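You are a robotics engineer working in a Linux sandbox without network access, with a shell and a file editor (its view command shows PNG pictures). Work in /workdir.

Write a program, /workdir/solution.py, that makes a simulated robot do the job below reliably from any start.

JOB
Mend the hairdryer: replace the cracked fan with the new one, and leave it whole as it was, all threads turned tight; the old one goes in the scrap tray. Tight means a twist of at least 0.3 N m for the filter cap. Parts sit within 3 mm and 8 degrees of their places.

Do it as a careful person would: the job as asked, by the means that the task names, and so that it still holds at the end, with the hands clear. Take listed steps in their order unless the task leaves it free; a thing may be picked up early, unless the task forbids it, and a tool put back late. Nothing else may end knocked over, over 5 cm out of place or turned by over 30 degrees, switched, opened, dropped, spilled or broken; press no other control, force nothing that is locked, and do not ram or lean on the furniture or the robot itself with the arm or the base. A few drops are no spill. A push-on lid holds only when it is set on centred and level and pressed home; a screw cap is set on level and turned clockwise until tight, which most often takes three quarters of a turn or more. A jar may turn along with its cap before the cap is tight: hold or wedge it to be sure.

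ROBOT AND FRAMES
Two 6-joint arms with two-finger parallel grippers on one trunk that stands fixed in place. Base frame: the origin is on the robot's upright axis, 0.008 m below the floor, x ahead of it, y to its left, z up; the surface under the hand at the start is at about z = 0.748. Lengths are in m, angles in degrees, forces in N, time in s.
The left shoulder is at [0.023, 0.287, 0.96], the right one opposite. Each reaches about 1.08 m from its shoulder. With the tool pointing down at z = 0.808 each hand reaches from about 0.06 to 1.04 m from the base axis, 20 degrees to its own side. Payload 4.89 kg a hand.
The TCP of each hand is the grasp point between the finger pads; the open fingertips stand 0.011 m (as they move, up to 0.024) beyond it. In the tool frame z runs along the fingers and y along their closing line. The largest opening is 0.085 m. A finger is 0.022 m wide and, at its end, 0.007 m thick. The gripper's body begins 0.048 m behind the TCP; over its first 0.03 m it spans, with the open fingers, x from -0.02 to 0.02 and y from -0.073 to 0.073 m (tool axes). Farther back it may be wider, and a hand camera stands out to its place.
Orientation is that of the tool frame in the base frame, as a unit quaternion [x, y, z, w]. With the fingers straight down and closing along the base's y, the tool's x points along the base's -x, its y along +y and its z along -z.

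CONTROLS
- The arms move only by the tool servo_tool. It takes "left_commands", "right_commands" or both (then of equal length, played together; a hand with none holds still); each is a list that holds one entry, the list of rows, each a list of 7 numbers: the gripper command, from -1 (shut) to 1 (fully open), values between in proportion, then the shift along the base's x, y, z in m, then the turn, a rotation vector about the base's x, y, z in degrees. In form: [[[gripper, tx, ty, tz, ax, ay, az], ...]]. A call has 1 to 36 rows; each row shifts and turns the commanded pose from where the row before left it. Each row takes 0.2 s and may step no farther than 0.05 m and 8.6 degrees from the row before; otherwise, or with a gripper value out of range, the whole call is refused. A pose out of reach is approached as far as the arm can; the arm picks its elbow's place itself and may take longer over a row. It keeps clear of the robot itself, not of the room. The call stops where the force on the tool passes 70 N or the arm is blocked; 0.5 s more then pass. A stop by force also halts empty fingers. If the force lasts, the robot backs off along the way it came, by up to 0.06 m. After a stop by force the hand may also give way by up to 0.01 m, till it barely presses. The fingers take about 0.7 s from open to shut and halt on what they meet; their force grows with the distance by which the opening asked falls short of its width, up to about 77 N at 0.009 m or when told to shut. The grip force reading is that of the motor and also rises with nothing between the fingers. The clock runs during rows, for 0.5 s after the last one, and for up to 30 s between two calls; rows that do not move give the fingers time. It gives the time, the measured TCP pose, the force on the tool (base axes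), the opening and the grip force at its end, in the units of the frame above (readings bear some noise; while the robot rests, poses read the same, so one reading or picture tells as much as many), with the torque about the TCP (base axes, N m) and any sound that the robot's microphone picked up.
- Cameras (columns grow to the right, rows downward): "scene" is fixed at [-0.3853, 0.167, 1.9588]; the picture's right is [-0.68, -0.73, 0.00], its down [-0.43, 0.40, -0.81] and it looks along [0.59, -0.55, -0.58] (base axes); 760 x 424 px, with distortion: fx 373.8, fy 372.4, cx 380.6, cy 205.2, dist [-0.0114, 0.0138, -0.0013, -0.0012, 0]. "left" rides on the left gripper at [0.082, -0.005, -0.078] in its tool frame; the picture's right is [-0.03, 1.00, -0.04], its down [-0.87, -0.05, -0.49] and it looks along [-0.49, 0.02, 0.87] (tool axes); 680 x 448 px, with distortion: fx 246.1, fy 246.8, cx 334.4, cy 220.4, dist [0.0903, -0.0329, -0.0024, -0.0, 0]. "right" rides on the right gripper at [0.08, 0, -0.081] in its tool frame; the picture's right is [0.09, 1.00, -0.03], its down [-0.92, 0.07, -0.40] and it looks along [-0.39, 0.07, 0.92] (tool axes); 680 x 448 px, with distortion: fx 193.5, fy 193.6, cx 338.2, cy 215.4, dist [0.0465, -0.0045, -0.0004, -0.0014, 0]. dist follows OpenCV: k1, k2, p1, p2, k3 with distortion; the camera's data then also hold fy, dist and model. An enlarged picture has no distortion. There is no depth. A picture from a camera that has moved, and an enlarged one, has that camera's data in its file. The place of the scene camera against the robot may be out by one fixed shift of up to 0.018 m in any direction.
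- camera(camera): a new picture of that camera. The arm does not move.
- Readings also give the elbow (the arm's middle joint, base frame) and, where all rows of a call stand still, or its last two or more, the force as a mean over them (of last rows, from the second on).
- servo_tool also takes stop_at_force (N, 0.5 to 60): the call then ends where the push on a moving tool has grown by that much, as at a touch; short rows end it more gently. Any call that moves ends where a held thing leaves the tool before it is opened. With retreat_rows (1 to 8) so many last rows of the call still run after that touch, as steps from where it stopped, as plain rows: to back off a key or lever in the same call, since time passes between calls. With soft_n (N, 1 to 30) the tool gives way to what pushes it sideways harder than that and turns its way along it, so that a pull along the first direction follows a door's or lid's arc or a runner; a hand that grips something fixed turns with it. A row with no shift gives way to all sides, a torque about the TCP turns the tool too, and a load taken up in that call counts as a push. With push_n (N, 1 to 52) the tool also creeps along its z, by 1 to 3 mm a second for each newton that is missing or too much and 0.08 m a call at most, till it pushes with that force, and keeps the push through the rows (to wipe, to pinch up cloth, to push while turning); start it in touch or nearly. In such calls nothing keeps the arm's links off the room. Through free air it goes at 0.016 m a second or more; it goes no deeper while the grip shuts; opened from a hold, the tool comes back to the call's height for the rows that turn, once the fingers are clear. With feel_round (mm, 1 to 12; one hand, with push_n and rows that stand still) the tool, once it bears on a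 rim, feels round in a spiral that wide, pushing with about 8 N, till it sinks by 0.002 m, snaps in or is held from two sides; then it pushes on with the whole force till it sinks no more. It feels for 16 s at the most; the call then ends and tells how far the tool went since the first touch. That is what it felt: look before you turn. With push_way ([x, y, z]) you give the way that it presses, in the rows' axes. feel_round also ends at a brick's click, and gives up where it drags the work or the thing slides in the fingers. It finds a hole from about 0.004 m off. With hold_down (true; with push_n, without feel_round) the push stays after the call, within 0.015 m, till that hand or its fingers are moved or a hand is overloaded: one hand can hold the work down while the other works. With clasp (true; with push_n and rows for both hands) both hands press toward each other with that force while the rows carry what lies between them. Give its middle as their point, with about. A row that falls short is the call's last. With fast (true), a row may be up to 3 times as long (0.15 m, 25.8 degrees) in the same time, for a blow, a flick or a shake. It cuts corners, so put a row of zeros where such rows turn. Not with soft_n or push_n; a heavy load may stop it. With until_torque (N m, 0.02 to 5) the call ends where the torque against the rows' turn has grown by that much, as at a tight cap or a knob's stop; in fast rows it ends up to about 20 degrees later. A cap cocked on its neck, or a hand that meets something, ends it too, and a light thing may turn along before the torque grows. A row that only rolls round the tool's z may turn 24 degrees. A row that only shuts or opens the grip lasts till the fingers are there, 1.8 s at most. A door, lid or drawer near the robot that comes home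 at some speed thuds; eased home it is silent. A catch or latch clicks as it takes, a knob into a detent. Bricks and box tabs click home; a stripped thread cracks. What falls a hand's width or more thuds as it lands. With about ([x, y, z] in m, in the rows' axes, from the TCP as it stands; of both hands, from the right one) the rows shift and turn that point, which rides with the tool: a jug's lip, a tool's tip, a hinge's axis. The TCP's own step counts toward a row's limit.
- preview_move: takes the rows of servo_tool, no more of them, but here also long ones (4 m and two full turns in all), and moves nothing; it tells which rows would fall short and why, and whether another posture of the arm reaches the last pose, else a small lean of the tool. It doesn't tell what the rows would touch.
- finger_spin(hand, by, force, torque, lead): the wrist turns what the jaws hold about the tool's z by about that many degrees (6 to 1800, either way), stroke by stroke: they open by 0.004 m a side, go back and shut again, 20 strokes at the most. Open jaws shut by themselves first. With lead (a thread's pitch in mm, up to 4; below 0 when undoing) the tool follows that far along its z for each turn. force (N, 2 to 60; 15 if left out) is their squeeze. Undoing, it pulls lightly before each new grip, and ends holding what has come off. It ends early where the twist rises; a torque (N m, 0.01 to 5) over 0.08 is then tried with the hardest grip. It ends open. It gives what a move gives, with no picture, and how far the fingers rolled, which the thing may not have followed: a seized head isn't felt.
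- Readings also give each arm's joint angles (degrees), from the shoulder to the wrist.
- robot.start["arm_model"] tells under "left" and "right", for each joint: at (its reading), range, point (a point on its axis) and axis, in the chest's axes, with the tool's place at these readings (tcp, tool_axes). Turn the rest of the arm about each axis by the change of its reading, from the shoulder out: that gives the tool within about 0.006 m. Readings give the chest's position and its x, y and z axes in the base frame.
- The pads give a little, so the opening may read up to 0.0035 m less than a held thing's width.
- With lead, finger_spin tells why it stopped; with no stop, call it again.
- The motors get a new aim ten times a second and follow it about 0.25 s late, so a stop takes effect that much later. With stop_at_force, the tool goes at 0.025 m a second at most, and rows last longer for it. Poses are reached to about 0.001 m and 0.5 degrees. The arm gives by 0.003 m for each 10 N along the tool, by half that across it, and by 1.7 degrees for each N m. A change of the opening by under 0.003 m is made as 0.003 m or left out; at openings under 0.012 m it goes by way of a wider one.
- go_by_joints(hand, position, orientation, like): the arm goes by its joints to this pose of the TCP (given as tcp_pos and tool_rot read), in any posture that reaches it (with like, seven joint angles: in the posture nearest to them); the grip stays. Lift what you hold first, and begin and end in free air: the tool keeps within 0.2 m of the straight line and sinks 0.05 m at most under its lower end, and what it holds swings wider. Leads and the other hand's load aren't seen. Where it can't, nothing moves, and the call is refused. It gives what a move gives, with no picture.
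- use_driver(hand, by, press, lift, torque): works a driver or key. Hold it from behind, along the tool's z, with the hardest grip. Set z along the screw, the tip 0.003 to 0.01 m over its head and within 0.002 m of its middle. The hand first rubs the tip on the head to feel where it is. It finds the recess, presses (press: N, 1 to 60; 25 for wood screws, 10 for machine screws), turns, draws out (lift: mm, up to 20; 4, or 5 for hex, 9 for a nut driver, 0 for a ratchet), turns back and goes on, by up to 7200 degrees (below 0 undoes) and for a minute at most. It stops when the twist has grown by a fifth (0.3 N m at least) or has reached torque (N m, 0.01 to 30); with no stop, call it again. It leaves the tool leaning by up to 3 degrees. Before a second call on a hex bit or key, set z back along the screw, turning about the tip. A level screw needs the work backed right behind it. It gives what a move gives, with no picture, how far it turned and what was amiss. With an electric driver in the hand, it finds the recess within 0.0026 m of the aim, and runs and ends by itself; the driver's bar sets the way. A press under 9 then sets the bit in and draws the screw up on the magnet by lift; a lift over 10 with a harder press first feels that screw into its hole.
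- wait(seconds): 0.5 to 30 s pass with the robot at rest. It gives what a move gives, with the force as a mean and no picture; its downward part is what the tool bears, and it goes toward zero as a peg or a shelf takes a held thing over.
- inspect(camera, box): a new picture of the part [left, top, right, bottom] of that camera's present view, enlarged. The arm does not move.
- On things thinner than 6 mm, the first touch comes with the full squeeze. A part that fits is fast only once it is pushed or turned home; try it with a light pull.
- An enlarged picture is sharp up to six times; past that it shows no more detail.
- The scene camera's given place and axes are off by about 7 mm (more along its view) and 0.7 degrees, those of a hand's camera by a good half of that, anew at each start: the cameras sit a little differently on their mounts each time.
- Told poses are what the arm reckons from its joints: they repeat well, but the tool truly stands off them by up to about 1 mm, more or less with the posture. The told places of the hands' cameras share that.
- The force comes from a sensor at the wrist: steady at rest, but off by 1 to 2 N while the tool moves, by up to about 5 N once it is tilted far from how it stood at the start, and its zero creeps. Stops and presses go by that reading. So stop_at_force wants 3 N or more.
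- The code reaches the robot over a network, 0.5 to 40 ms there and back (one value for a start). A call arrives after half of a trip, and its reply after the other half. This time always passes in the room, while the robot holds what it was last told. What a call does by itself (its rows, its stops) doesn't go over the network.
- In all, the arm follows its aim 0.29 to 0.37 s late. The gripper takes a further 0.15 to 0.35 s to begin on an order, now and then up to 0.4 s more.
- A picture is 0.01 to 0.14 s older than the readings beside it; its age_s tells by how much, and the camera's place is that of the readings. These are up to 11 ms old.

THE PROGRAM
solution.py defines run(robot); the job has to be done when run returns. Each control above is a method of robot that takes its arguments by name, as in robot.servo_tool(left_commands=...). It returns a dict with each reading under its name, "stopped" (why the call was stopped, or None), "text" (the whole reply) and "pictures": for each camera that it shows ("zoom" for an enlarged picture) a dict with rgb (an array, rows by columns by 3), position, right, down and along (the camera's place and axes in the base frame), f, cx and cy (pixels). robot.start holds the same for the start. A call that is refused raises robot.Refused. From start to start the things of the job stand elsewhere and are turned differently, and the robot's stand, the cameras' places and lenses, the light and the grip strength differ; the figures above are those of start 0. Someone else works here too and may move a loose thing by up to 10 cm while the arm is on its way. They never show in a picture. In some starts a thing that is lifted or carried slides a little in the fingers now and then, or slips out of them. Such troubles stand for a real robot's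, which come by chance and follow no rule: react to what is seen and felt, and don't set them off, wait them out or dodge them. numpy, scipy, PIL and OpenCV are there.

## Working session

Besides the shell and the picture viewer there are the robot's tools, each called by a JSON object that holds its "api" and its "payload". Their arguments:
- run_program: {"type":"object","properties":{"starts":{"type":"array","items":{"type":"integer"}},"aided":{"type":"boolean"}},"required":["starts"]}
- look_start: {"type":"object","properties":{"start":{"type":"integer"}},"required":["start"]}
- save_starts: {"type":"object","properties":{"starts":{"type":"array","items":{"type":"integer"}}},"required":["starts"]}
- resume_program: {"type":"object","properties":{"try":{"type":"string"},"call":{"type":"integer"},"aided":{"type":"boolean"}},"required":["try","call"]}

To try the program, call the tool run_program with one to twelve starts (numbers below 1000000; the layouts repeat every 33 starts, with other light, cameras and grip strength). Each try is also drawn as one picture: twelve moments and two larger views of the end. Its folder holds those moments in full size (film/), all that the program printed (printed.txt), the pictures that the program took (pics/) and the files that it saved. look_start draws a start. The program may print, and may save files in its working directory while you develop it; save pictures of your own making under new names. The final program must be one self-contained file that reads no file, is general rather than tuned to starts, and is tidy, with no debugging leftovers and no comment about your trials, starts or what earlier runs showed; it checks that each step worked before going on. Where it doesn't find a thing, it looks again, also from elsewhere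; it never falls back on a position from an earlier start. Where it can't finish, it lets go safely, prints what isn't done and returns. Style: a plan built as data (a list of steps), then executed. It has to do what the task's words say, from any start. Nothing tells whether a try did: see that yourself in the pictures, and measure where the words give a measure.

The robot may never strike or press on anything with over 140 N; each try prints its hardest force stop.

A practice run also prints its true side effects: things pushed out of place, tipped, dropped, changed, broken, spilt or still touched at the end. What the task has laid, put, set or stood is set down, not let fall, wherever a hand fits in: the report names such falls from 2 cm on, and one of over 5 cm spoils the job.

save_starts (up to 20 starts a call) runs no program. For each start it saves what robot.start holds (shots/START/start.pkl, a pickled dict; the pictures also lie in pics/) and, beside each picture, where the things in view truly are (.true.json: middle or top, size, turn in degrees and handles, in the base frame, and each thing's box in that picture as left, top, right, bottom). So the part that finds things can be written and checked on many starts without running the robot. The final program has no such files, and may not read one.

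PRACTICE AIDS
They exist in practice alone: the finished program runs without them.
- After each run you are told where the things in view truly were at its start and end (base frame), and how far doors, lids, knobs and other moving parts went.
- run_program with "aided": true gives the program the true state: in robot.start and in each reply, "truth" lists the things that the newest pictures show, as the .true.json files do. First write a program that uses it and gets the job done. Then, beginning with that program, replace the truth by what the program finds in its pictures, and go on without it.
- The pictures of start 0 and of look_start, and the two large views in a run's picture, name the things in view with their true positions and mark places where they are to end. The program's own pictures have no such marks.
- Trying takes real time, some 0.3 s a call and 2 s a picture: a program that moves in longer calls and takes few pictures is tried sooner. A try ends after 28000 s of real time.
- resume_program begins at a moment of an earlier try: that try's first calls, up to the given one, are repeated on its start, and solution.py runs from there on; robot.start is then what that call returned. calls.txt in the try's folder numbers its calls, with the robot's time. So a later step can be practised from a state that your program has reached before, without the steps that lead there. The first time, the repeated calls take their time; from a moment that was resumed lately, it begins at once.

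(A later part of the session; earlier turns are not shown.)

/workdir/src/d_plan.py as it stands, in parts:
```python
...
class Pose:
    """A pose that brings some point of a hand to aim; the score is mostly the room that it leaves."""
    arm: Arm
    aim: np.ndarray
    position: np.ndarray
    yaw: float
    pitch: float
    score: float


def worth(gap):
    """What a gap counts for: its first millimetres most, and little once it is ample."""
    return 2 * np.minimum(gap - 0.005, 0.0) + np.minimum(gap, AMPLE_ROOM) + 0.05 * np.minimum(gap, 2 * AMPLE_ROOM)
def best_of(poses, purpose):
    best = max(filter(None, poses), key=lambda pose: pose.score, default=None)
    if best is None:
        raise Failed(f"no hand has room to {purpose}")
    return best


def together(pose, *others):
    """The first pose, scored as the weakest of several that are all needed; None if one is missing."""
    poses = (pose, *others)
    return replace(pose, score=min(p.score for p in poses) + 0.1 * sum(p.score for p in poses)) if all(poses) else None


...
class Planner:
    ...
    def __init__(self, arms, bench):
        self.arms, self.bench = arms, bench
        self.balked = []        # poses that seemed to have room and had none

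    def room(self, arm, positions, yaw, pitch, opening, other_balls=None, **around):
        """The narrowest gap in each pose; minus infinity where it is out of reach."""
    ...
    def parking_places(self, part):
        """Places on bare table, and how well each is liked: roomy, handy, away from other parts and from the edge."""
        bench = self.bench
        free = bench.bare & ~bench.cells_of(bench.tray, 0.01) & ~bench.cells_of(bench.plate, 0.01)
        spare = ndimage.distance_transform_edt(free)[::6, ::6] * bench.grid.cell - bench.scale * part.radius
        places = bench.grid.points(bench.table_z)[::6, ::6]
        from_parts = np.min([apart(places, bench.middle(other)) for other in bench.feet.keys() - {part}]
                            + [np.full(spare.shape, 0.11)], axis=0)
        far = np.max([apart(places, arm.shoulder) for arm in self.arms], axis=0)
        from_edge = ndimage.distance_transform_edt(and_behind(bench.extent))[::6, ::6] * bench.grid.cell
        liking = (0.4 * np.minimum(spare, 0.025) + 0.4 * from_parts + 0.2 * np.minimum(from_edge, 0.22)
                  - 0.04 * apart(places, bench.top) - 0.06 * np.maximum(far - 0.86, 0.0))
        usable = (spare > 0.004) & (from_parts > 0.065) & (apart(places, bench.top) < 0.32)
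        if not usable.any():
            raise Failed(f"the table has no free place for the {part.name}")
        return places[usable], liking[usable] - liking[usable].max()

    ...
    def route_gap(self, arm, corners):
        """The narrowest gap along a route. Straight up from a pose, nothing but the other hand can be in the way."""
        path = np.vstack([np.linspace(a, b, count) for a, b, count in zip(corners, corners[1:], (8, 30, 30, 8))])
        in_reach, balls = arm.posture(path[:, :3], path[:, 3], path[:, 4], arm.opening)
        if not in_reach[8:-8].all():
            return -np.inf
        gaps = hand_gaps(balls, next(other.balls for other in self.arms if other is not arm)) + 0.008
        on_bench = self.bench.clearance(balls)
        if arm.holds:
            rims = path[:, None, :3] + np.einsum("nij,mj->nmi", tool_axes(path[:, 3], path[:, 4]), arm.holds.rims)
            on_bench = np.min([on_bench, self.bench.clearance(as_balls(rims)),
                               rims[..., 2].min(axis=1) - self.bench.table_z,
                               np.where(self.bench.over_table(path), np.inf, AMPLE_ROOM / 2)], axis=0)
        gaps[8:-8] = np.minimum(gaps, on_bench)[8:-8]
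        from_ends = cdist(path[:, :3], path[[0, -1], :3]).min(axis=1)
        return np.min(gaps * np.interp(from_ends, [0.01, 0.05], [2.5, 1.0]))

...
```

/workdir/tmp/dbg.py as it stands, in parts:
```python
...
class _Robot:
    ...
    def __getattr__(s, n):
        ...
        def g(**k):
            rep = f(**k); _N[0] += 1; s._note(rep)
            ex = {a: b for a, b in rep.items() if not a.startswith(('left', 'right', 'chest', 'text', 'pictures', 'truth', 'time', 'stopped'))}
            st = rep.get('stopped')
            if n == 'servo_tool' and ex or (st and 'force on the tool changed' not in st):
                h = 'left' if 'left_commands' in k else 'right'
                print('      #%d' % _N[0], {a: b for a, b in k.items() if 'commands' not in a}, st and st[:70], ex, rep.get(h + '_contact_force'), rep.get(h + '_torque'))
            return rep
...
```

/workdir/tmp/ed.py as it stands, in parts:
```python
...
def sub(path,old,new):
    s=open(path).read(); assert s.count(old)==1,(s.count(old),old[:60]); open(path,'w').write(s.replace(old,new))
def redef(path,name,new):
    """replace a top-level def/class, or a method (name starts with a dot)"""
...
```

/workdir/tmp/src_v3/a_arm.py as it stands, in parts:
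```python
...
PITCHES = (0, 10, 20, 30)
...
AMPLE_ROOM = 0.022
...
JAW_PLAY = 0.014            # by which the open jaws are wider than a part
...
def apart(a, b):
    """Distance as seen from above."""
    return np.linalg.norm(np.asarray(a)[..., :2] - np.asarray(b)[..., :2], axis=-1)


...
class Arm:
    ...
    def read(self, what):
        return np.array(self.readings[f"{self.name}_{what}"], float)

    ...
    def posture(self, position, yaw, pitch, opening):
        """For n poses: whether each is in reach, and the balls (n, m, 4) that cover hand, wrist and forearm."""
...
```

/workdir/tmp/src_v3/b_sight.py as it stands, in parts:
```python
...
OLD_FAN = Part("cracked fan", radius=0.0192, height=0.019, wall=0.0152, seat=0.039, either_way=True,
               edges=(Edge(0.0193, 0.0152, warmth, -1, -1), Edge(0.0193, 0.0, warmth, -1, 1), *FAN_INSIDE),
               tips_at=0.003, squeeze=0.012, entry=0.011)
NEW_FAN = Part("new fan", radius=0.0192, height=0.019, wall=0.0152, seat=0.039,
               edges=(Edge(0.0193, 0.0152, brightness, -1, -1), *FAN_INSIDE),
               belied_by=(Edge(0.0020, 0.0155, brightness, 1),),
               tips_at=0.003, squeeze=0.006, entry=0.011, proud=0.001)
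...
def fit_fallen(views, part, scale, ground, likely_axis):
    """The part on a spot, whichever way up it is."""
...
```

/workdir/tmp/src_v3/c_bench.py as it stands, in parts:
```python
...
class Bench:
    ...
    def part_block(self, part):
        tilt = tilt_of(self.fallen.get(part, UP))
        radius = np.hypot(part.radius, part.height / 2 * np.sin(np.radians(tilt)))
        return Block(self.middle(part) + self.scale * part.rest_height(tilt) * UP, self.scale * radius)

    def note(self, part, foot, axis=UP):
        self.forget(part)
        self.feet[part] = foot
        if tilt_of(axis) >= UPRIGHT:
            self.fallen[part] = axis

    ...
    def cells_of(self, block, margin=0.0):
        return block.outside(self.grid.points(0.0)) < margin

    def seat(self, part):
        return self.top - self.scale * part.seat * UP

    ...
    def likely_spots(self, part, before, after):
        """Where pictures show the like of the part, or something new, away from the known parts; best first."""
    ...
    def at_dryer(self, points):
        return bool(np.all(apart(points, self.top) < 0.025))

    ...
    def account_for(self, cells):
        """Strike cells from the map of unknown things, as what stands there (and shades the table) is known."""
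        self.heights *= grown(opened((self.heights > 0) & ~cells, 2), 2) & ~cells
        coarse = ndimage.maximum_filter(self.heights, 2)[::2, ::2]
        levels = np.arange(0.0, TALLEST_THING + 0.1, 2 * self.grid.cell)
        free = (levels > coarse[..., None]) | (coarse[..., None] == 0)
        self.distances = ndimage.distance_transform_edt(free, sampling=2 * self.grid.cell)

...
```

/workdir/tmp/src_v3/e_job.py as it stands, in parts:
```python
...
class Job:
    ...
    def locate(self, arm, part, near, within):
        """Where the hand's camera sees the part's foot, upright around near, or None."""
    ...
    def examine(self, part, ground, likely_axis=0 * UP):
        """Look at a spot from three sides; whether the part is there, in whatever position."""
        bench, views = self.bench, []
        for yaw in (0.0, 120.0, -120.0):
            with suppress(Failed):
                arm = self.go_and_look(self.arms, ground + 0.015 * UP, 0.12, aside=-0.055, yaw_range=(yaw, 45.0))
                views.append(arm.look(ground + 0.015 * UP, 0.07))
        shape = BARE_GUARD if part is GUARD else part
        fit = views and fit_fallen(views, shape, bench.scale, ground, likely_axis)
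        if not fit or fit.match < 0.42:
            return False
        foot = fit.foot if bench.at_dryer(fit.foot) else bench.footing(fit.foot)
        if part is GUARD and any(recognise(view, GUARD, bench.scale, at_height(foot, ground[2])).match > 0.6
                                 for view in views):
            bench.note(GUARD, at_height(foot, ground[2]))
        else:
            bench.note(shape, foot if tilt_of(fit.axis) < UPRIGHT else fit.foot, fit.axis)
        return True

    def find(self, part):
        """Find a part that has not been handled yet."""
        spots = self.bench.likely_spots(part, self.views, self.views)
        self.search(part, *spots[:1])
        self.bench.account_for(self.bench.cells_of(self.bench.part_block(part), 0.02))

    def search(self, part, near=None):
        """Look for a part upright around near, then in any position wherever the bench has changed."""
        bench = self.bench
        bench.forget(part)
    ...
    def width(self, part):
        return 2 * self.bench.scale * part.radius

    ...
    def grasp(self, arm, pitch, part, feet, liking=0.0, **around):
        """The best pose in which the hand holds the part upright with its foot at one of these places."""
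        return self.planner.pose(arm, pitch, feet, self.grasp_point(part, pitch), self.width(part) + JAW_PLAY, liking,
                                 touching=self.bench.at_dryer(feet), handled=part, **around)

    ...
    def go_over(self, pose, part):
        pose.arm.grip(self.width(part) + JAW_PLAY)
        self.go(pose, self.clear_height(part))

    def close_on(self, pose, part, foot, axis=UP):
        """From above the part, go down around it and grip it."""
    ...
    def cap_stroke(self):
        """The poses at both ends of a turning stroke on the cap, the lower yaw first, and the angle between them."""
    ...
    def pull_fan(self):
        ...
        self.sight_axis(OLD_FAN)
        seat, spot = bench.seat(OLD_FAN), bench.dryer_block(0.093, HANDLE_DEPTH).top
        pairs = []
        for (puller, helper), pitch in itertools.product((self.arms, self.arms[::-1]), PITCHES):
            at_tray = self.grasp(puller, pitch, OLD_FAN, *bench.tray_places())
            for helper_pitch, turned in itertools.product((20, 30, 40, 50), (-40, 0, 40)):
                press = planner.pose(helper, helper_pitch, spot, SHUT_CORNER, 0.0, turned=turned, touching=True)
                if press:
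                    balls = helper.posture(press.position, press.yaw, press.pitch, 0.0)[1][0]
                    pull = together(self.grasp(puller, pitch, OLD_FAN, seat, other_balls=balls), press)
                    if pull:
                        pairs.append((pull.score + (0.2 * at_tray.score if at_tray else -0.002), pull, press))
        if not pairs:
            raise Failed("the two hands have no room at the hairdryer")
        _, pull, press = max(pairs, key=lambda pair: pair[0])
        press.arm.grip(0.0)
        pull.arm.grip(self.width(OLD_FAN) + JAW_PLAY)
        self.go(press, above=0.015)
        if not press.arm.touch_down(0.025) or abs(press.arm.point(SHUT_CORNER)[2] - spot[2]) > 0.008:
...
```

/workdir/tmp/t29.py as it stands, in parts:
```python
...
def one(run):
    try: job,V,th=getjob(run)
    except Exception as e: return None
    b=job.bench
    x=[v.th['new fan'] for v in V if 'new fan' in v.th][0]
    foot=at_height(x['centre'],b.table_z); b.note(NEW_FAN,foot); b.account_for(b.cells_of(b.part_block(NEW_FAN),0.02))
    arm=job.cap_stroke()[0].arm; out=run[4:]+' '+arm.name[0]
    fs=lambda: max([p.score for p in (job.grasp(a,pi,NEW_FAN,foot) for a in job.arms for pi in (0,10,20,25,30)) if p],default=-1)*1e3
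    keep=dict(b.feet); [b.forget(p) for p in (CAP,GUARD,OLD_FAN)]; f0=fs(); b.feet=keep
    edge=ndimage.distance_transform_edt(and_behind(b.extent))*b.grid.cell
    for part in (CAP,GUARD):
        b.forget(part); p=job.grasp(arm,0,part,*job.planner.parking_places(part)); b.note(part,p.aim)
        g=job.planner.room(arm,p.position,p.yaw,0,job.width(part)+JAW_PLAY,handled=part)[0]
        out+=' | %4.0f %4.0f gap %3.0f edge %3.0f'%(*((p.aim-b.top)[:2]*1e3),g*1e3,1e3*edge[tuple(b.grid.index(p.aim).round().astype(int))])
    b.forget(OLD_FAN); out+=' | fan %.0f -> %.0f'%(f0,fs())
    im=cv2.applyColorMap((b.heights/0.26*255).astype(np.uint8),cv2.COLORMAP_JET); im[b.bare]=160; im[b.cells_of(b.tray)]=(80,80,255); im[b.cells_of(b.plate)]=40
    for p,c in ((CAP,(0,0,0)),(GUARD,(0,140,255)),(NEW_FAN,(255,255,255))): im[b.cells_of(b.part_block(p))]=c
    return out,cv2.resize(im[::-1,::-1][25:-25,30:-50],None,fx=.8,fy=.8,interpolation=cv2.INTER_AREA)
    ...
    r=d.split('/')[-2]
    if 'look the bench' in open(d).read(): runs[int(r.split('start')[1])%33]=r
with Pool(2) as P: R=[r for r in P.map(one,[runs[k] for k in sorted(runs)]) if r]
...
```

{"api": "run_program", "payload": {"starts": [68,74,76,78,81,51,21,22,23,57,94,96], "aided": true}}

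```text
start 68: the program ran to its end; ended at 665 s after 465 calls; force stops 0; side effects: none; picture: runs/043_start68/film.png
truly, at the start (base frame, m): new fan middle [0.682, -0.048, 0.754], turned 137.0 degrees; filter cap middle [0.749, 0.113, 0.899], turned -88.0 degrees; scrap tray inside top [0.748, 0.307, 0.748], turned -82.0 degrees; hair color box middle [0.642, -0.165, 0.822], turned 157.0 degrees; blue hair spike middle [0.661, -0.232, 0.792], turned -56.0 degrees; display head middle [0.72, -0.388, 0.857], turned -81.0 degrees; green hair spike middle [0.699, -0.116, 0.787], turned -75.0 degrees; silver shampoo bottle middle [0.808, -0.075, 0.839], turned 70.0 degrees
truly, at the end (base frame, m): fan guard middle [0.75, 0.113, 0.9], turned -88.0 degrees; lint filter middle [0.75, 0.113, 0.917], turned -88.0 degrees; new fan middle [0.682, -0.048, 0.754], turned 137.0 degrees; filter cap middle [0.864, 0.003, 0.772], turned 65.0 degrees; scrap tray inside top [0.748, 0.307, 0.748], turned -82.0 degrees; display head middle [0.72, -0.388, 0.857], turned -81.0 degrees
test drop at [-0.2  0.4 31.9]

start 74: the program ran to its end; ended at 470 s after 339 calls; force stops 0; side effects: none; picture: runs/043_start74/film.png
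truly, at the start (base frame, m): new fan middle [0.678, -0.068, 0.752], turned -30.0 degrees; filter cap middle [0.749, -0.17, 0.898], turned -96.0 degrees; scrap tray inside top [0.807, -0.02, 0.746], turned -100.0 degrees
truly, at the end (base frame, m): fan guard middle [0.749, -0.171, 0.899], turned -95.0 degrees; lint filter middle [0.749, -0.171, 0.916], turned -95.0 degrees; new fan middle [0.678, -0.068, 0.752], turned -30.0 degrees; filter cap middle [0.773, -0.295, 0.77], turned -115.0 degrees; scrap tray inside top [0.807, -0.02, 0.746], turned -100.0 degrees; blue hair spike middle [0.637, -0.464, 0.788], turned -127.0 degrees; green hair spike middle [0.657, -0.371, 0.783], turned -70.0 degrees
test drop at [  25.9 -125.5   47. ]

start 76: the program ran to its end; ended at 684 s after 446 calls; force stops 0; side effects: none; picture: runs/043_start76/film.png
truly, at the start (base frame, m): new fan middle [0.924, -0.071, 0.759], turned -176.0 degrees; filter cap middle [0.792, 0.046, 0.899], turned -87.0 degrees; scrap tray inside top [0.788, 0.203, 0.753], turned -98.0 degrees; disinfectant jar middle [0.705, -0.155, 0.876], turned 163.0 degrees
truly, at the end (base frame, m): fan guard middle [0.792, 0.045, 0.9], turned -86.0 degrees; lint filter middle [0.793, 0.045, 0.916], turned -86.0 degrees; new fan middle [0.924, -0.071, 0.759], turned -176.0 degrees; filter cap middle [0.817, -0.065, 0.776], turned -77.0 degrees; scrap tray inside top [0.788, 0.203, 0.753], turned -98.0 degrees
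test drop at [-0.1 -0.5 54.6]

start 78: the program ran to its end; ended at 838 s after 566 calls; force stops 0; side effects: dryer cap on the floor; picture: runs/043_start78/film.png
truly, at the start (base frame, m): new fan middle [0.698, -0.062, 0.759], turned -40.0 degrees; filter cap middle [0.817, -0.013, 0.906], turned -85.0 degrees; scrap tray inside top [0.842, 0.165, 0.753], turned -87.0 degrees
truly, at the end (base frame, m): fan guard middle [0.817, -0.014, 0.907], turned -84.0 degrees; lint filter middle [0.818, -0.015, 0.924], turned -84.0 degrees; new fan middle [0.698, -0.062, 0.759], turned -40.0 degrees; filter cap middle [-0.065, 0.798, 0.037], turned 130.0 degrees; scrap tray inside top [0.842, 0.165, 0.753], turned -87.0 degrees
test drop at [ -34.7 -124.5   43. ]

start 81: the program ran to its end; ended at 474 s after 335 calls; force stops 0; side effects: none; picture: runs/043_start81/film.png
truly, at the start (base frame, m): new fan middle [0.904, -0.287, 0.756], turned 133.0 degrees; filter cap middle [0.847, -0.195, 0.9], turned -97.0 degrees; scrap tray inside top [0.875, -0.006, 0.75], turned -92.0 degrees; dry shampoo can middle [0.708, -0.264, 0.841], turned 151.0 degrees; blue hair spike middle [0.723, -0.489, 0.792], turned -151.0 degrees; green hair spike middle [0.782, -0.396, 0.787], turned -43.0 degrees; silver shampoo bottle middle [0.725, -0.128, 0.841], turned 175.0 degrees; cordless hairdryer middle [0.905, -0.202, 0.827], turned -97.0 degrees; yellow hair spike middle [0.822, -0.55, 0.794], turned -144.0 degrees; hair color box middle [0.924, -0.53, 0.824], turned 123.0 degrees; orange hair spike middle [0.899, -0.464, 0.781], turned -70.0 degrees; display head middle [0.799, -0.69, 0.855], turned -109.0 degrees
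truly, at the end (base frame, m): fan guard middle [0.847, -0.196, 0.901], turned -97.0 degrees; lint filter middle [0.847, -0.196, 0.918], turned -97.0 degrees; new fan middle [0.904, -0.287, 0.756], turned 133.0 degrees; filter cap middle [0.797, -0.305, 0.774], turned -48.0 degrees; scrap tray inside top [0.875, -0.006, 0.75], turned -92.0 degrees; dry shampoo can middle [0.708, -0.264, 0.841], turned 151.0 degrees
test drop at [ -48.9 -110.3   34. ]

start 51: the program ran to its end; ended at 487 s after 346 calls; force stops 0; side effects: none; picture: runs/043_start51/film.png
truly, at the start (base frame, m): new fan middle [0.727, -0.095, 0.753], turned -53.0 degrees; filter cap middle [0.783, 0.078, 0.896], turned -90.0 degrees; scrap tray inside top [0.781, 0.26, 0.748], turned -71.0 degrees; blue hair spike middle [0.683, -0.284, 0.788], turned -61.0 degrees; green hair spike middle [0.734, -0.211, 0.783], turned -119.0 degrees; scrap tray middle [0.781, 0.26, 0.757], turned -71.0 degrees; dry shampoo can middle [0.652, 0.057, 0.839], turned -128.0 degrees; display head middle [0.759, -0.437, 0.849], turned -87.0 degrees
truly, at the end (base frame, m): new fan middle [0.727, -0.095, 0.753], turned -53.0 degrees; filter cap middle [0.783, 0.078, 0.903], turned 32.0 degrees; scrap tray inside top [0.781, 0.26, 0.748], turned -71.0 degrees; display head middle [0.759, -0.437, 0.849], turned -87.0 degrees
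test drop at [ 0.5 -0.4 34.7]

start 21: the program ran to its end; ended at 617 s after 428 calls; force stops 0; side effects: none; picture: runs/043_start21/film.png
truly, at the start (base frame, m): new fan middle [0.77, -0.22, 0.744], turned 147.0 degrees; filter cap middle [0.814, -0.002, 0.889], turned -84.0 degrees; scrap tray inside top [0.814, 0.15, 0.738], turned -93.0 degrees; neck duster middle [0.729, -0.397, 0.804], turned 154.0 degrees; blue hair spike middle [0.759, -0.298, 0.784], turned -88.0 degrees
truly, at the end (base frame, m): fan guard middle [0.814, -0.001, 0.89], turned -84.0 degrees; lint filter middle [0.814, -0.001, 0.907], turned -84.0 degrees; new fan middle [0.77, -0.22, 0.744], turned 147.0 degrees; filter cap middle [0.81, -0.128, 0.762], turned 159.0 degrees; scrap tray inside top [0.814, 0.15, 0.738], turned -93.0 degrees; neck duster middle [0.729, -0.397, 0.804], turned 154.0 degrees
test drop at [  -5.1 -125.6   30.3]

start 22: the program ran to its end; ended at 357 s after 252 calls; force stops 0; side effects: none; picture: runs/043_start22/film.png
truly, at the start (base frame, m): new fan middle [0.653, -0.142, 0.74], turned -180.0 degrees; filter cap middle [0.757, 0.075, 0.885], turned -86.0 degrees; scrap tray inside top [0.774, 0.267, 0.735], turned -103.0 degrees; green hair spike middle [0.689, -0.205, 0.773], turned -53.0 degrees; blue hair spike middle [0.668, -0.263, 0.779], turned -118.0 degrees; cordless hairdryer middle [0.816, 0.079, 0.813], turned -86.0 degrees; yellow hair spike middle [0.778, -0.225, 0.781], turned -86.0 degrees; orange hair spike middle [0.815, -0.159, 0.767], turned -50.0 degrees
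truly, at the end (base frame, m): fan guard middle [0.759, 0.076, 0.887], turned -86.0 degrees; lint filter middle [0.759, 0.076, 0.903], turned -86.0 degrees; new fan middle [0.653, -0.142, 0.74], turned -180.0 degrees; filter cap middle [0.876, -0.189, 0.758], turned 142.0 degrees; scrap tray inside top [0.774, 0.267, 0.735], turned -103.0 degrees; cordless hairdryer middle [0.816, 0.079, 0.813], turned -86.0 degrees; orange hair spike middle [0.815, -0.159, 0.767], turned -50.0 degrees; yellow hair spike middle [0.778, -0.225, 0.781], turned -86.0 degrees; green hair spike middle [0.689, -0.205, 0.773], turned -53.0 degrees; dryer leaflet middle [1.037, 0.087, 0.857], turned -82.0 degrees; blue hair spike middle [0.668, -0.263, 0.779], turned -118.0 degrees; display head middle [0.766, -0.421, 0.844], turned -46.0 degrees; scrap tray middle [0.774, 0.267, 0.745], turned -103.0 degrees
test drop at [  54.1 -125.2   11.4]

start 23: the program ran to its end; ended at 372 s after 251 calls; force stops 0; side effects: dryer cap was dropped, not set down; picture: runs/043_start23/film.png
truly, at the start (base frame, m): new fan middle [0.739, 0.171, 0.758], turned 164.0 degrees; filter cap middle [0.837, 0.172, 0.898], turned -83.0 degrees; scrap tray inside top [0.833, 0.323, 0.752], turned -79.0 degrees; blue hair spike middle [0.805, -0.213, 0.793], turned -32.0 degrees; green hair spike middle [0.848, -0.117, 0.788], turned -125.0 degrees; orange hair spike middle [0.876, -0.051, 0.782], turned -95.0 degrees
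truly, at the end (base frame, m): fan guard middle [0.837, 0.172, 0.899], turned -83.0 degrees; lint filter middle [0.838, 0.172, 0.915], turned -83.0 degrees; new fan middle [0.739, 0.171, 0.758], turned 164.0 degrees; filter cap middle [0.855, 0.052, 0.775], turned 89.0 degrees; scrap tray inside top [0.833, 0.323, 0.752], turned -79.0 degrees; dry shampoo can middle [0.951, -0.022, 0.843], turned -42.0 degrees; cordless hairdryer middle [0.893, 0.178, 0.827], turned -83.0 degrees; orange hair spike middle [0.876, -0.051, 0.782], turned -95.0 degrees; green hair spike middle [0.848, -0.117, 0.788], turned -125.0 degrees; yellow hair spike middle [0.893, -0.139, 0.795], turned -34.0 degrees; dryer leaflet middle [1.12, 0.194, 0.887], turned -82.0 degrees; silver shampoo bottle middle [1.006, -0.222, 0.843], turned 55.0 degrees; blue hair spike middle [0.805, -0.213, 0.793], turned -32.0 degrees; scrap tray middle [0.833, 0.323, 0.761], turned -79.0 degrees; display head middle [0.892, -0.324, 0.854], turned -44.0 degrees
test drop at [  25.7 -109.6   27.4]

start 57: the program ran to its end; ended at 428 s after 285 calls; force stops 0; side effects: none; picture: runs/043_start57/film.png
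truly, at the start (base frame, m): new fan middle [0.908, -0.183, 0.745], turned 148.0 degrees; filter cap middle [0.81, -0.044, 0.889], turned -93.0 degrees; scrap tray inside top [0.861, 0.13, 0.739], turned -87.0 degrees; green hair spike middle [0.741, -0.259, 0.774], turned -123.0 degrees; dry shampoo can middle [0.69, 0.151, 0.83], turned -9.0 degrees; blue hair spike middle [0.778, -0.391, 0.779], turned -70.0 degrees; orange hair spike middle [0.791, -0.271, 0.768], turned -145.0 degrees; yellow hair spike middle [0.817, -0.358, 0.781], turned -107.0 degrees; display head middle [0.83, -0.524, 0.839], turned -72.0 degrees; cordless hairdryer middle [0.868, -0.048, 0.816], turned -93.0 degrees
truly, at the end (base frame, m): fan guard middle [0.81, -0.045, 0.89], turned -93.0 degrees; lint filter middle [0.811, -0.045, 0.907], turned -93.0 degrees; new fan middle [0.908, -0.183, 0.745], turned 148.0 degrees; filter cap middle [0.805, -0.169, 0.762], turned -107.0 degrees; scrap tray inside top [0.861, 0.13, 0.739], turned -87.0 degrees
test drop at [  -5.4 -124.5   33.3]

start 94: the program ran to its end; ended at 883 s after 638 calls; force stops 0; side effects: dryer cap on the floor; picture: runs/043_start94/film.png
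truly, at the start (base frame, m): new fan middle [0.946, -0.127, 0.759], turned 96.0 degrees; filter cap middle [0.809, -0.002, 0.91], turned -88.0 degrees; scrap tray inside top [0.818, 0.178, 0.753], turned -94.0 degrees; blue hair spike middle [0.746, -0.305, 0.794], turned -78.0 degrees; green hair spike middle [0.783, -0.204, 0.789], turned -33.0 degrees; cordless hairdryer middle [0.87, 0.0, 0.834], turned -88.0 degrees
truly, at the end (base frame, m): fan guard middle [0.809, -0.003, 0.911], turned -87.0 degrees; lint filter middle [0.809, -0.004, 0.929], turned -87.0 degrees; new fan middle [0.946, -0.127, 0.759], turned 96.0 degrees; filter cap middle [0.164, -0.727, 0.038], turned -149.0 degrees; scrap tray inside top [0.818, 0.178, 0.753], turned -94.0 degrees
test drop at [  25.  -125.1   39. ]

start 96: the program ran to its end; ended at 348 s after 231 calls; force stops 0; side effects: dryer cap on the floor; picture: runs/043_start96/film.png
truly, at the start (base frame, m): new fan middle [0.854, 0.177, 0.743], turned 30.0 degrees; filter cap middle [0.805, 0.105, 0.888], turned -87.0 degrees; scrap tray inside top [0.801, 0.298, 0.737], turned -89.0 degrees; blue hair spike middle [0.747, -0.157, 0.779], turned -113.0 degrees; display head middle [0.774, -0.375, 0.842], turned -75.0 degrees
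truly, at the end (base frame, m): fan guard middle [0.806, 0.105, 0.89], turned -87.0 degrees; lint filter middle [0.806, 0.105, 0.907], turned -87.0 degrees; new fan middle [0.854, 0.177, 0.743], turned 30.0 degrees; filter cap middle [0.657, 0.041, 0.021], turned -164.0 degrees; scrap tray inside top [0.801, 0.298, 0.737], turned -89.0 degrees; cordless hairdryer middle [0.865, 0.109, 0.815], turned -87.0 degrees; neck duster middle [0.875, -0.092, 0.804], turned -84.0 degrees; green hair spike middle [0.801, -0.122, 0.774], turned -75.0 degrees; blue hair spike middle [0.747, -0.157, 0.779], turned -113.0 degrees; orange hair spike middle [0.866, -0.192, 0.768], turned -115.0 degrees; yellow hair spike middle [0.925, -0.241, 0.781], turned -65.0 degrees; dryer leaflet middle [1.096, 0.146, 0.869], turned -82.0 degrees; scrap tray middle [0.801, 0.298, 0.747], turned -89.0 degrees; display head middle [0.774, -0.375, 0.842], turned -75.0 degrees
test drop at [  24.8 -111.    27.7]
```

```bash
cd /workdir; for s in 51 96; do echo == $s; sed -n '/test drop/,$p' runs/043_start$s/log.txt | grep -v "travel" | head -24 | tr -s ' ' | cut -c1-170; done; for s in 68 74 76 81 21 57; do echo == $s; sed -n '/test drop/,$p' runs/043_start$s/log.txt | grep -E "examine|trouble|not done" | tail -n +2 | tr -s ' ' | cut -c1-130; done
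```

```text
== 51
trouble: test drop #245
 #246 {} None {'head pan, tilt': [4.5, 41.8]} [-0.6, 0.0, -0.5] [0.01, -0.07, 0.0]
 #247 {} None {'head pan, tilt': [4.5, 41.8]} [0.0, 0.2, -0.2] [-0.03, -0.01, -0.01]
 #248 {} None {'head pan, tilt': [4.5, 41.8]} [0.0, 0.5, 0.2] [-0.06, -0.01, 0.0]
 #249 {} None {'head pan, tilt': [4.5, 41.8]} [-0.3, 0.4, 0.0] [-0.07, -0.05, 0.0]
 #250 {} None {'head pan, tilt': [4.5, 41.8]} [-0.4, 0.2, -0.2] [-0.01, -0.05, 0.0]
 #251 {} None {'head pan, tilt': [4.5, 41.8]} [-0.2, 0.2, -0.1] [-0.02, -0.02, -0.01]
 #252 {} None {'head pan, tilt': [4.5, 41.8]} [-0.3, 0.2, -0.3] [-0.02, -0.03, -0.01]
 #253 {} None {'head pan, tilt': [4.5, 41.8]} [-0.3, 0.5, 0.0] [-0.05, -0.04, 0.0]
 #254 {} None {'head pan, tilt': [4.5, 41.8]} [-0.4, -0.5, -0.1] [0.08, -0.05, 0.02]
put the filter cap aside
 #255 {} None {'head pan, tilt': [4.5, 41.8]} [0.1, -0.3, 0.0] [0.06, 0.01, 0.01]
 #256 {} None {'head pan, tilt': [4.5, 41.8]} [-0.1, -0.1, 0.1] [0.02, -0.02, 0.01]
 #257 {} None {'head pan, tilt': [4.5, 41.8]} [0.0, 0.1, -0.5] [0.0, 0.0, -0.01]
 #258 {} None {'head pan, tilt': [4.5, 41.8]} [-0.3, 0.2, -0.3] [-0.01, -0.05, 0.0]
 #259 {} None {'head pan, tilt': [4.5, 41.8]} [-0.1, -0.2, -0.5] [0.02, -0.02, 0.0]
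 #261 {} None {'head pan, tilt': [4.5, 41.8]} [-0.2, 0.1, -0.4] [-0.02, -0.04, 0.0]
 #263 {} None {'head pan, tilt': [4.5, 41.8]} [-0.1, 0.0, -0.2] [0.0, -0.01, 0.02]
 #265 {} None {'head pan, tilt': [4.5, 41.8]} [0.1, 0.1, -0.1] [-0.01, 0.03, 0.0]
 #267 {} None {'head pan, tilt': [4.5, 41.8]} [-0.1, 0.1, -0.1] [-0.01, -0.02, 0.01]
 #269 {} None {'head pan, tilt': [4.5, 41.8]} [-0.7, -0.4, -0.3] [0.09, -0.07, 0.02]
 #271 {} None {'head pan, tilt': [4.5, 41.8]} [-0.4, 0.3, -0.1] [-0.01, -0.05, 0.0]
 #272 {} None {'head pan, tilt': [4.5, 41.8]} [0.0, -0.2, 0.5] [0.01, -0.02, -0.01]
 #274 {} None {'head pan, tilt': [4.5, 41.8]} [0.0, 0.4, -0.1] [-0.07, -0.02, 0.01]
== 96
trouble: test drop #229
 #230 MOVED filter cap [0.42, 0.124, 0.05] -> [0.657, 0.041, 0.021] tilt 180
 #230 {} None {'heard': 'thud'} [0.0, 0.3, -0.3] [-0.03, -0.02, 0.0]
put the filter cap aside
trouble: the left hand has no free way #230
put the filter cap aside
trouble: the left hand has no free way #231
not done: put the filter cap aside
not done: take the hands clear
calls 231 cpu 18
== 68
 #323 examine filter cap [ 137.6 -37.6 -181.6] False 0
 #342 examine filter cap [ 76.8 175.2 -181.6] False 0
 #359 examine filter cap [ 140.8 71.2 -181.6] False 0
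 #375 examine filter cap [ 9.6 92. -181.6] False 0
 #394 examine filter cap [ 137.6 10.4 -181.6] False 0
 #422 examine filter cap [ 0. 0. -55.1] ('filter cap', 'tilt 0', 'vs truth', array([-0.1, -0.4, -1.2])) 0
== 74
 #296 examine filter cap [ 33.6 -130.4 -183.4] ('filter cap', 'tilt 0', 'vs truth', array([ 0.1, 0.3, -0.4])) 0
== 76
 #258 examine filter cap [ 80. 85.6 -176. ] False 0
 #288 examine filter cap [ 134.4 -45.6 -176. ] False 0
 #317 examine filter cap [ 51.2 0.8 -176. ] False 0
 #344 examine filter cap [ 136. 4. -176.] False 0
 #370 examine filter cap [ 73.6 -80.8 -176. ] False 0
 #401 examine filter cap [ 0. 0. -53.4] ('filter cap', 'tilt 0', 'vs truth', array([-0.5, -0. , -1.2])) 0
== 81
 #296 examine filter cap [ -49.6 -108. -180.8] ('filter cap', 'tilt 0', 'vs truth', array([ 1. , 1.4, -0.6])) 0
== 21
 #315 examine filter cap [ 25.6 -157.6 -182.8] ('filter cap', 'tilt 90', 'vs truth', array([ 0.2, -0.1, -0.7])) 90
 #383 examine filter cap [ -95. -95. -182.8] ('filter cap', 'tilt 89', 'vs truth', array([-0.5, -0.5, -0.2])) 90
== 57
 #253 examine filter cap [ -4.8 -95.2 -181.2] ('filter cap', 'tilt 0', 'vs truth', array([0.6, 0.1, 0.7])) 0
```

```bash
cd /workdir && sed -i "s/('left', 'right', 'chest',/('left', 'right', 'head', 'chest',/" tmp/dbg.py; sed -n '/test drop/,$p' runs/043_start51/log.txt | grep -v "travel\|head pan" | grep -B1 -E "0\. +0\. +-5|trouble|close|comes|not done| \('" | head -30 | tr -s ' ' | cut -c1-170; grep -B3 "test drop" runs/043_start96/log.txt | cut -c1-120
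```

```text
trouble: test drop #245
--
 outline match 0.62 in 1 views
 #293 examine filter cap [ 180.8 -132. -179.9] ('filter cap', 'tilt 46', 'vs truth', array([ 215.6, -103.8, -97.5])) 0
trouble: no hand has room to take the fallen filter cap #293
--
 outline match 0.57 in 1 views
 #341 examine filter cap [ 180.8 -132. -179.9] ('filter cap', 'tilt 52', 'vs truth', array([ 196.6, -105.2, -101.7])) 0
trouble: no hand has room to take the fallen filter cap #341
not done: put the filter cap aside
not done: take the hands clear
put the filter cap aside
      #229 MOVED filter cap [0.831, -0.004, 0.928] -> [0.42, 0.124, 0.05] tilt 168
      #229 {} None {'heard': 'thud'} [0.0, 0.3, 0.2] [-0.04, -0.01, 0.02]
trouble: test drop #229
```

```bash
cd /workdir && python - <<'E'
import sys; sys.path.insert(0,'tmp')
from ed import *
f='src/d_plan.py'
sub(f,'''        if not in_reach[8:-8].all():
            return -np.inf
''','''        if not in_reach[max(8, in_reach.argmax()):-8].all():
            return -np.inf
''')
sub(f,'''        self.balked = []        # poses that seemed to have room and had none
''','''        self.balked = []        # poses that seemed to have room and had none
        self.reserved = []      # balls that cover a hand where it will have to go later
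''')
sub(f,'''        usable = (spare > 0.004)''','''        for *centre, radius in self.reserved:
            beside = np.maximum(apart(places, centre) - part.radius, 0.0)
            above = max(centre[2] - bench.table_z - part.height, 0.0)
            spare = np.where(np.hypot(beside, above) < radius + AMPLE_ROOM, 0.0, spare)
        usable = (spare > 0.004)''')
sub(f,'''    pitch: float
    score: float
''','''    pitch: float
    score: float

    def balls(self, opening):
        return self.arm.posture(self.position, self.yaw, self.pitch, opening)[1][0]
''')
f='src/e_job.py'
sub(f,'''                    balls = helper.posture(press.position, press.yaw, press.pitch, 0.0)[1][0]
                    pull = together(self.grasp(puller, pitch, OLD_FAN, seat, other_balls=balls), press)
''','''                    pull = together(self.grasp(puller, pitch, OLD_FAN, seat, other_balls=press.balls(0.0)), press)
''')
sub(f,'''        fit = views and fit_fallen(''','''        fit = len(views) > 1 and fit_fallen(''')
redef(f,'.find','''
    def find(self, part):
        """Find a part that has not been handled yet, and reserve the room that it takes to pick it up."""
        bench = self.bench
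        self.search(part, *bench.likely_spots(part, self.views, self.views)[:1])
        bench.account_for(bench.cells_of(bench.part_block(part), 0.02))
        with suppress(Failed):
            self.planner.reserved = self.picking(part, bench.seat(part)).balls(self.width(part) + JAW_PLAY)
''')
redef(f,'.pick','''
    def picking(self, part, goals, liking=0.0):
        """The pose in which to take an upright part, best one that also brings it to one of the goals."""
        bench, poses = self.bench, []
        for arm, pitch in itertools.product(self.arms, range(PITCHES[-1] + 1)):
            take = self.grasp(arm, pitch, part, bench.feet[part])
            if take:
                poses.append(replace(take, score=take.score - 0.015))
                if pitch in (PITCHES[:2] if bench.at_dryer(goals) else PITCHES):
                    poses.append(together(take, self.grasp(arm, pitch, part, goals, liking)))
        return best_of(poses, f"take the {part.name}")

    def pick(self, part, goals, liking):
        """Take an upright part if it still stands where it was; if not, see where it is now."""
        pose, foot = self.picking(part, goals, liking), self.bench.feet[part]
        self.go_over(pose, part)
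        seen = self.locate(pose.arm, part, foot, 0.025)
        if seen is None:
            self.search(part, foot)
        elif apart(seen, foot) > 0.004:
            self.bench.note(part, seen)
        else:
            self.close_on(replace(pose, position=pose.position + seen - foot), part, seen)
''')
sub('tmp/t29.py','''    arm=job.cap_stroke()''','''    with suppress(Failed): job.planner.reserved=job.picking(NEW_FAN,b.seat(NEW_FAN)).balls(0.053)
    arm=job.cap_stroke()''')
sub('tmp/t29.py',"if 'look the bench' in open(d).read()","if '043' not in d and 'look the bench' in open(d).read()")
E
cd tmp && timeout 570 python t29.py | tr -s ' ' | sed 's/start//;s/gap //g;s/edge //g'
```

```text
99 r | -110 -65 42 75 | -110 55 34 75 | fan 24 -> 24
67 r | -65 -185 30 129 | -110 40 32 69 | fan 24 -> 24
68 l | 115 -110 12 285 | 115 115 27 164 | fan 22 -> 22
69 r | -95 85 23 80 | -110 205 29 60 | fan 23 -> 23
70 r | -95 85 46 78 | -110 -35 25 69 | fan 23 -> 23
71 r | -95 85 41 82 | -65 -200 23 110 | fan 21 -> 21
72 l | -95 85 41 90 | -110 -50 35 63 | fan 23 -> 23
106 r | -95 85 46 80 | -80 205 34 82 | fan 7 -> 7
74 r | 25 -125 44 222 | -80 -95 33 116 | fan 24 -> 24
75 l | -110 -5 34 68 | -110 205 59 70 | fan 24 -> 24
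76 l | 10 -125 16 182 | -95 -65 21 80 | fan 14 -> 7
77 l | -65 100 23 106 | -110 -20 33 73 | fan 24 -> 24
78 r | 85 -95 17 252 | -35 -125 28 130 | fan 24 -> 24
79 r | -95 -95 45 75 | -5 -110 23 163 | fan 21 -> 21
80 l | -95 85 40 90 | 100 100 16 188 | fan 23 -> 23
81 r | 55 85 22 210 | -50 -110 20 144 | fan 15 -> 15
115 r | -80 145 22 91 | -110 235 38 48 | fan 24 -> 24
83 r | -95 85 39 76 | 70 85 17 215 | fan 7 -> 7
84 l | 40 -125 39 220 | 85 100 23 180 | fan 21 -> 21
85 r | -80 100 26 92 | -110 -5 24 70 | fan 24 -> 24
86 r | -80 100 28 89 | 85 -110 26 268 | fan 15 -> 15
87 r | -65 -110 32 100 | -110 10 29 68 | fan 11 -> 11
88 l | 70 -110 23 221 | -35 -125 34 130 | fan 21 -> 21
89 l | 40 -110 25 209 | -35 -200 26 124 | fan 23 -> 23
90 r | -80 100 27 90 | -95 -80 35 88 | fan 9 -> 9
91 l | -110 70 44 70 | 40 -95 15 209 | fan -12 -> -12
92 l | -95 -80 23 82 | -95 85 27 78 | fan 4 -> 4
93 r | -80 100 26 90 | 85 85 13 205 | fan 23 -> 23
94 r | -5 -125 31 165 | -110 70 45 68 | fan 6 -> 3
95 r | -80 205 43 82 | -140 -5 18 40 | fan 17 -> 17
96 l | 25 -110 23 196 | -80 -140 43 90 | fan 5 -> 5
97 l | -110 70 45 70 | -110 -50 31 62 | fan 22 -> 22
98 l | -95 100 45 85 | -65 -215 49 96 | fan 23 -> 23
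```

```bash
cd /workdir && cat build.sh && wc -l src/*.py && cat tmp/sm.sh
```

```text
#!/bin/sh
cd /workdir
if [ "$1" = final ]; then cat src/[a-z]_*.py > solution.py; else cat src/[a-z]_*.py tmp/dbg.py "$@" > solution.py; fi
python -c "import ast;ast.parse(open('/workdir/solution.py').read())" && wc -l solution.py
  266 src/a_arm.py
  405 src/b_sight.py
  254 src/c_bench.py
  169 src/d_plan.py
  649 src/e_job.py
 1743 total
#!/bin/sh
# summary of a run's logs
for d in /workdir/runs/$1_start*; do echo "== $(basename $d) $(tail -2 $d/log.txt | tr '\n' ' ') felt: $(grep ' felt ' $d/log.txt | awk '{printf "%s ",$3}') $(grep -o 'twist of [0-9.]*' $d/log.txt)" | cut -c1-200; grep -E "${3:-MOVED|SLID|trouble|Error|leant|thud|crack'}" $d/log.txt | grep -v 'test drop' | tr -s ' ' | cut -c1-150 | head -${2:-6}; done
```

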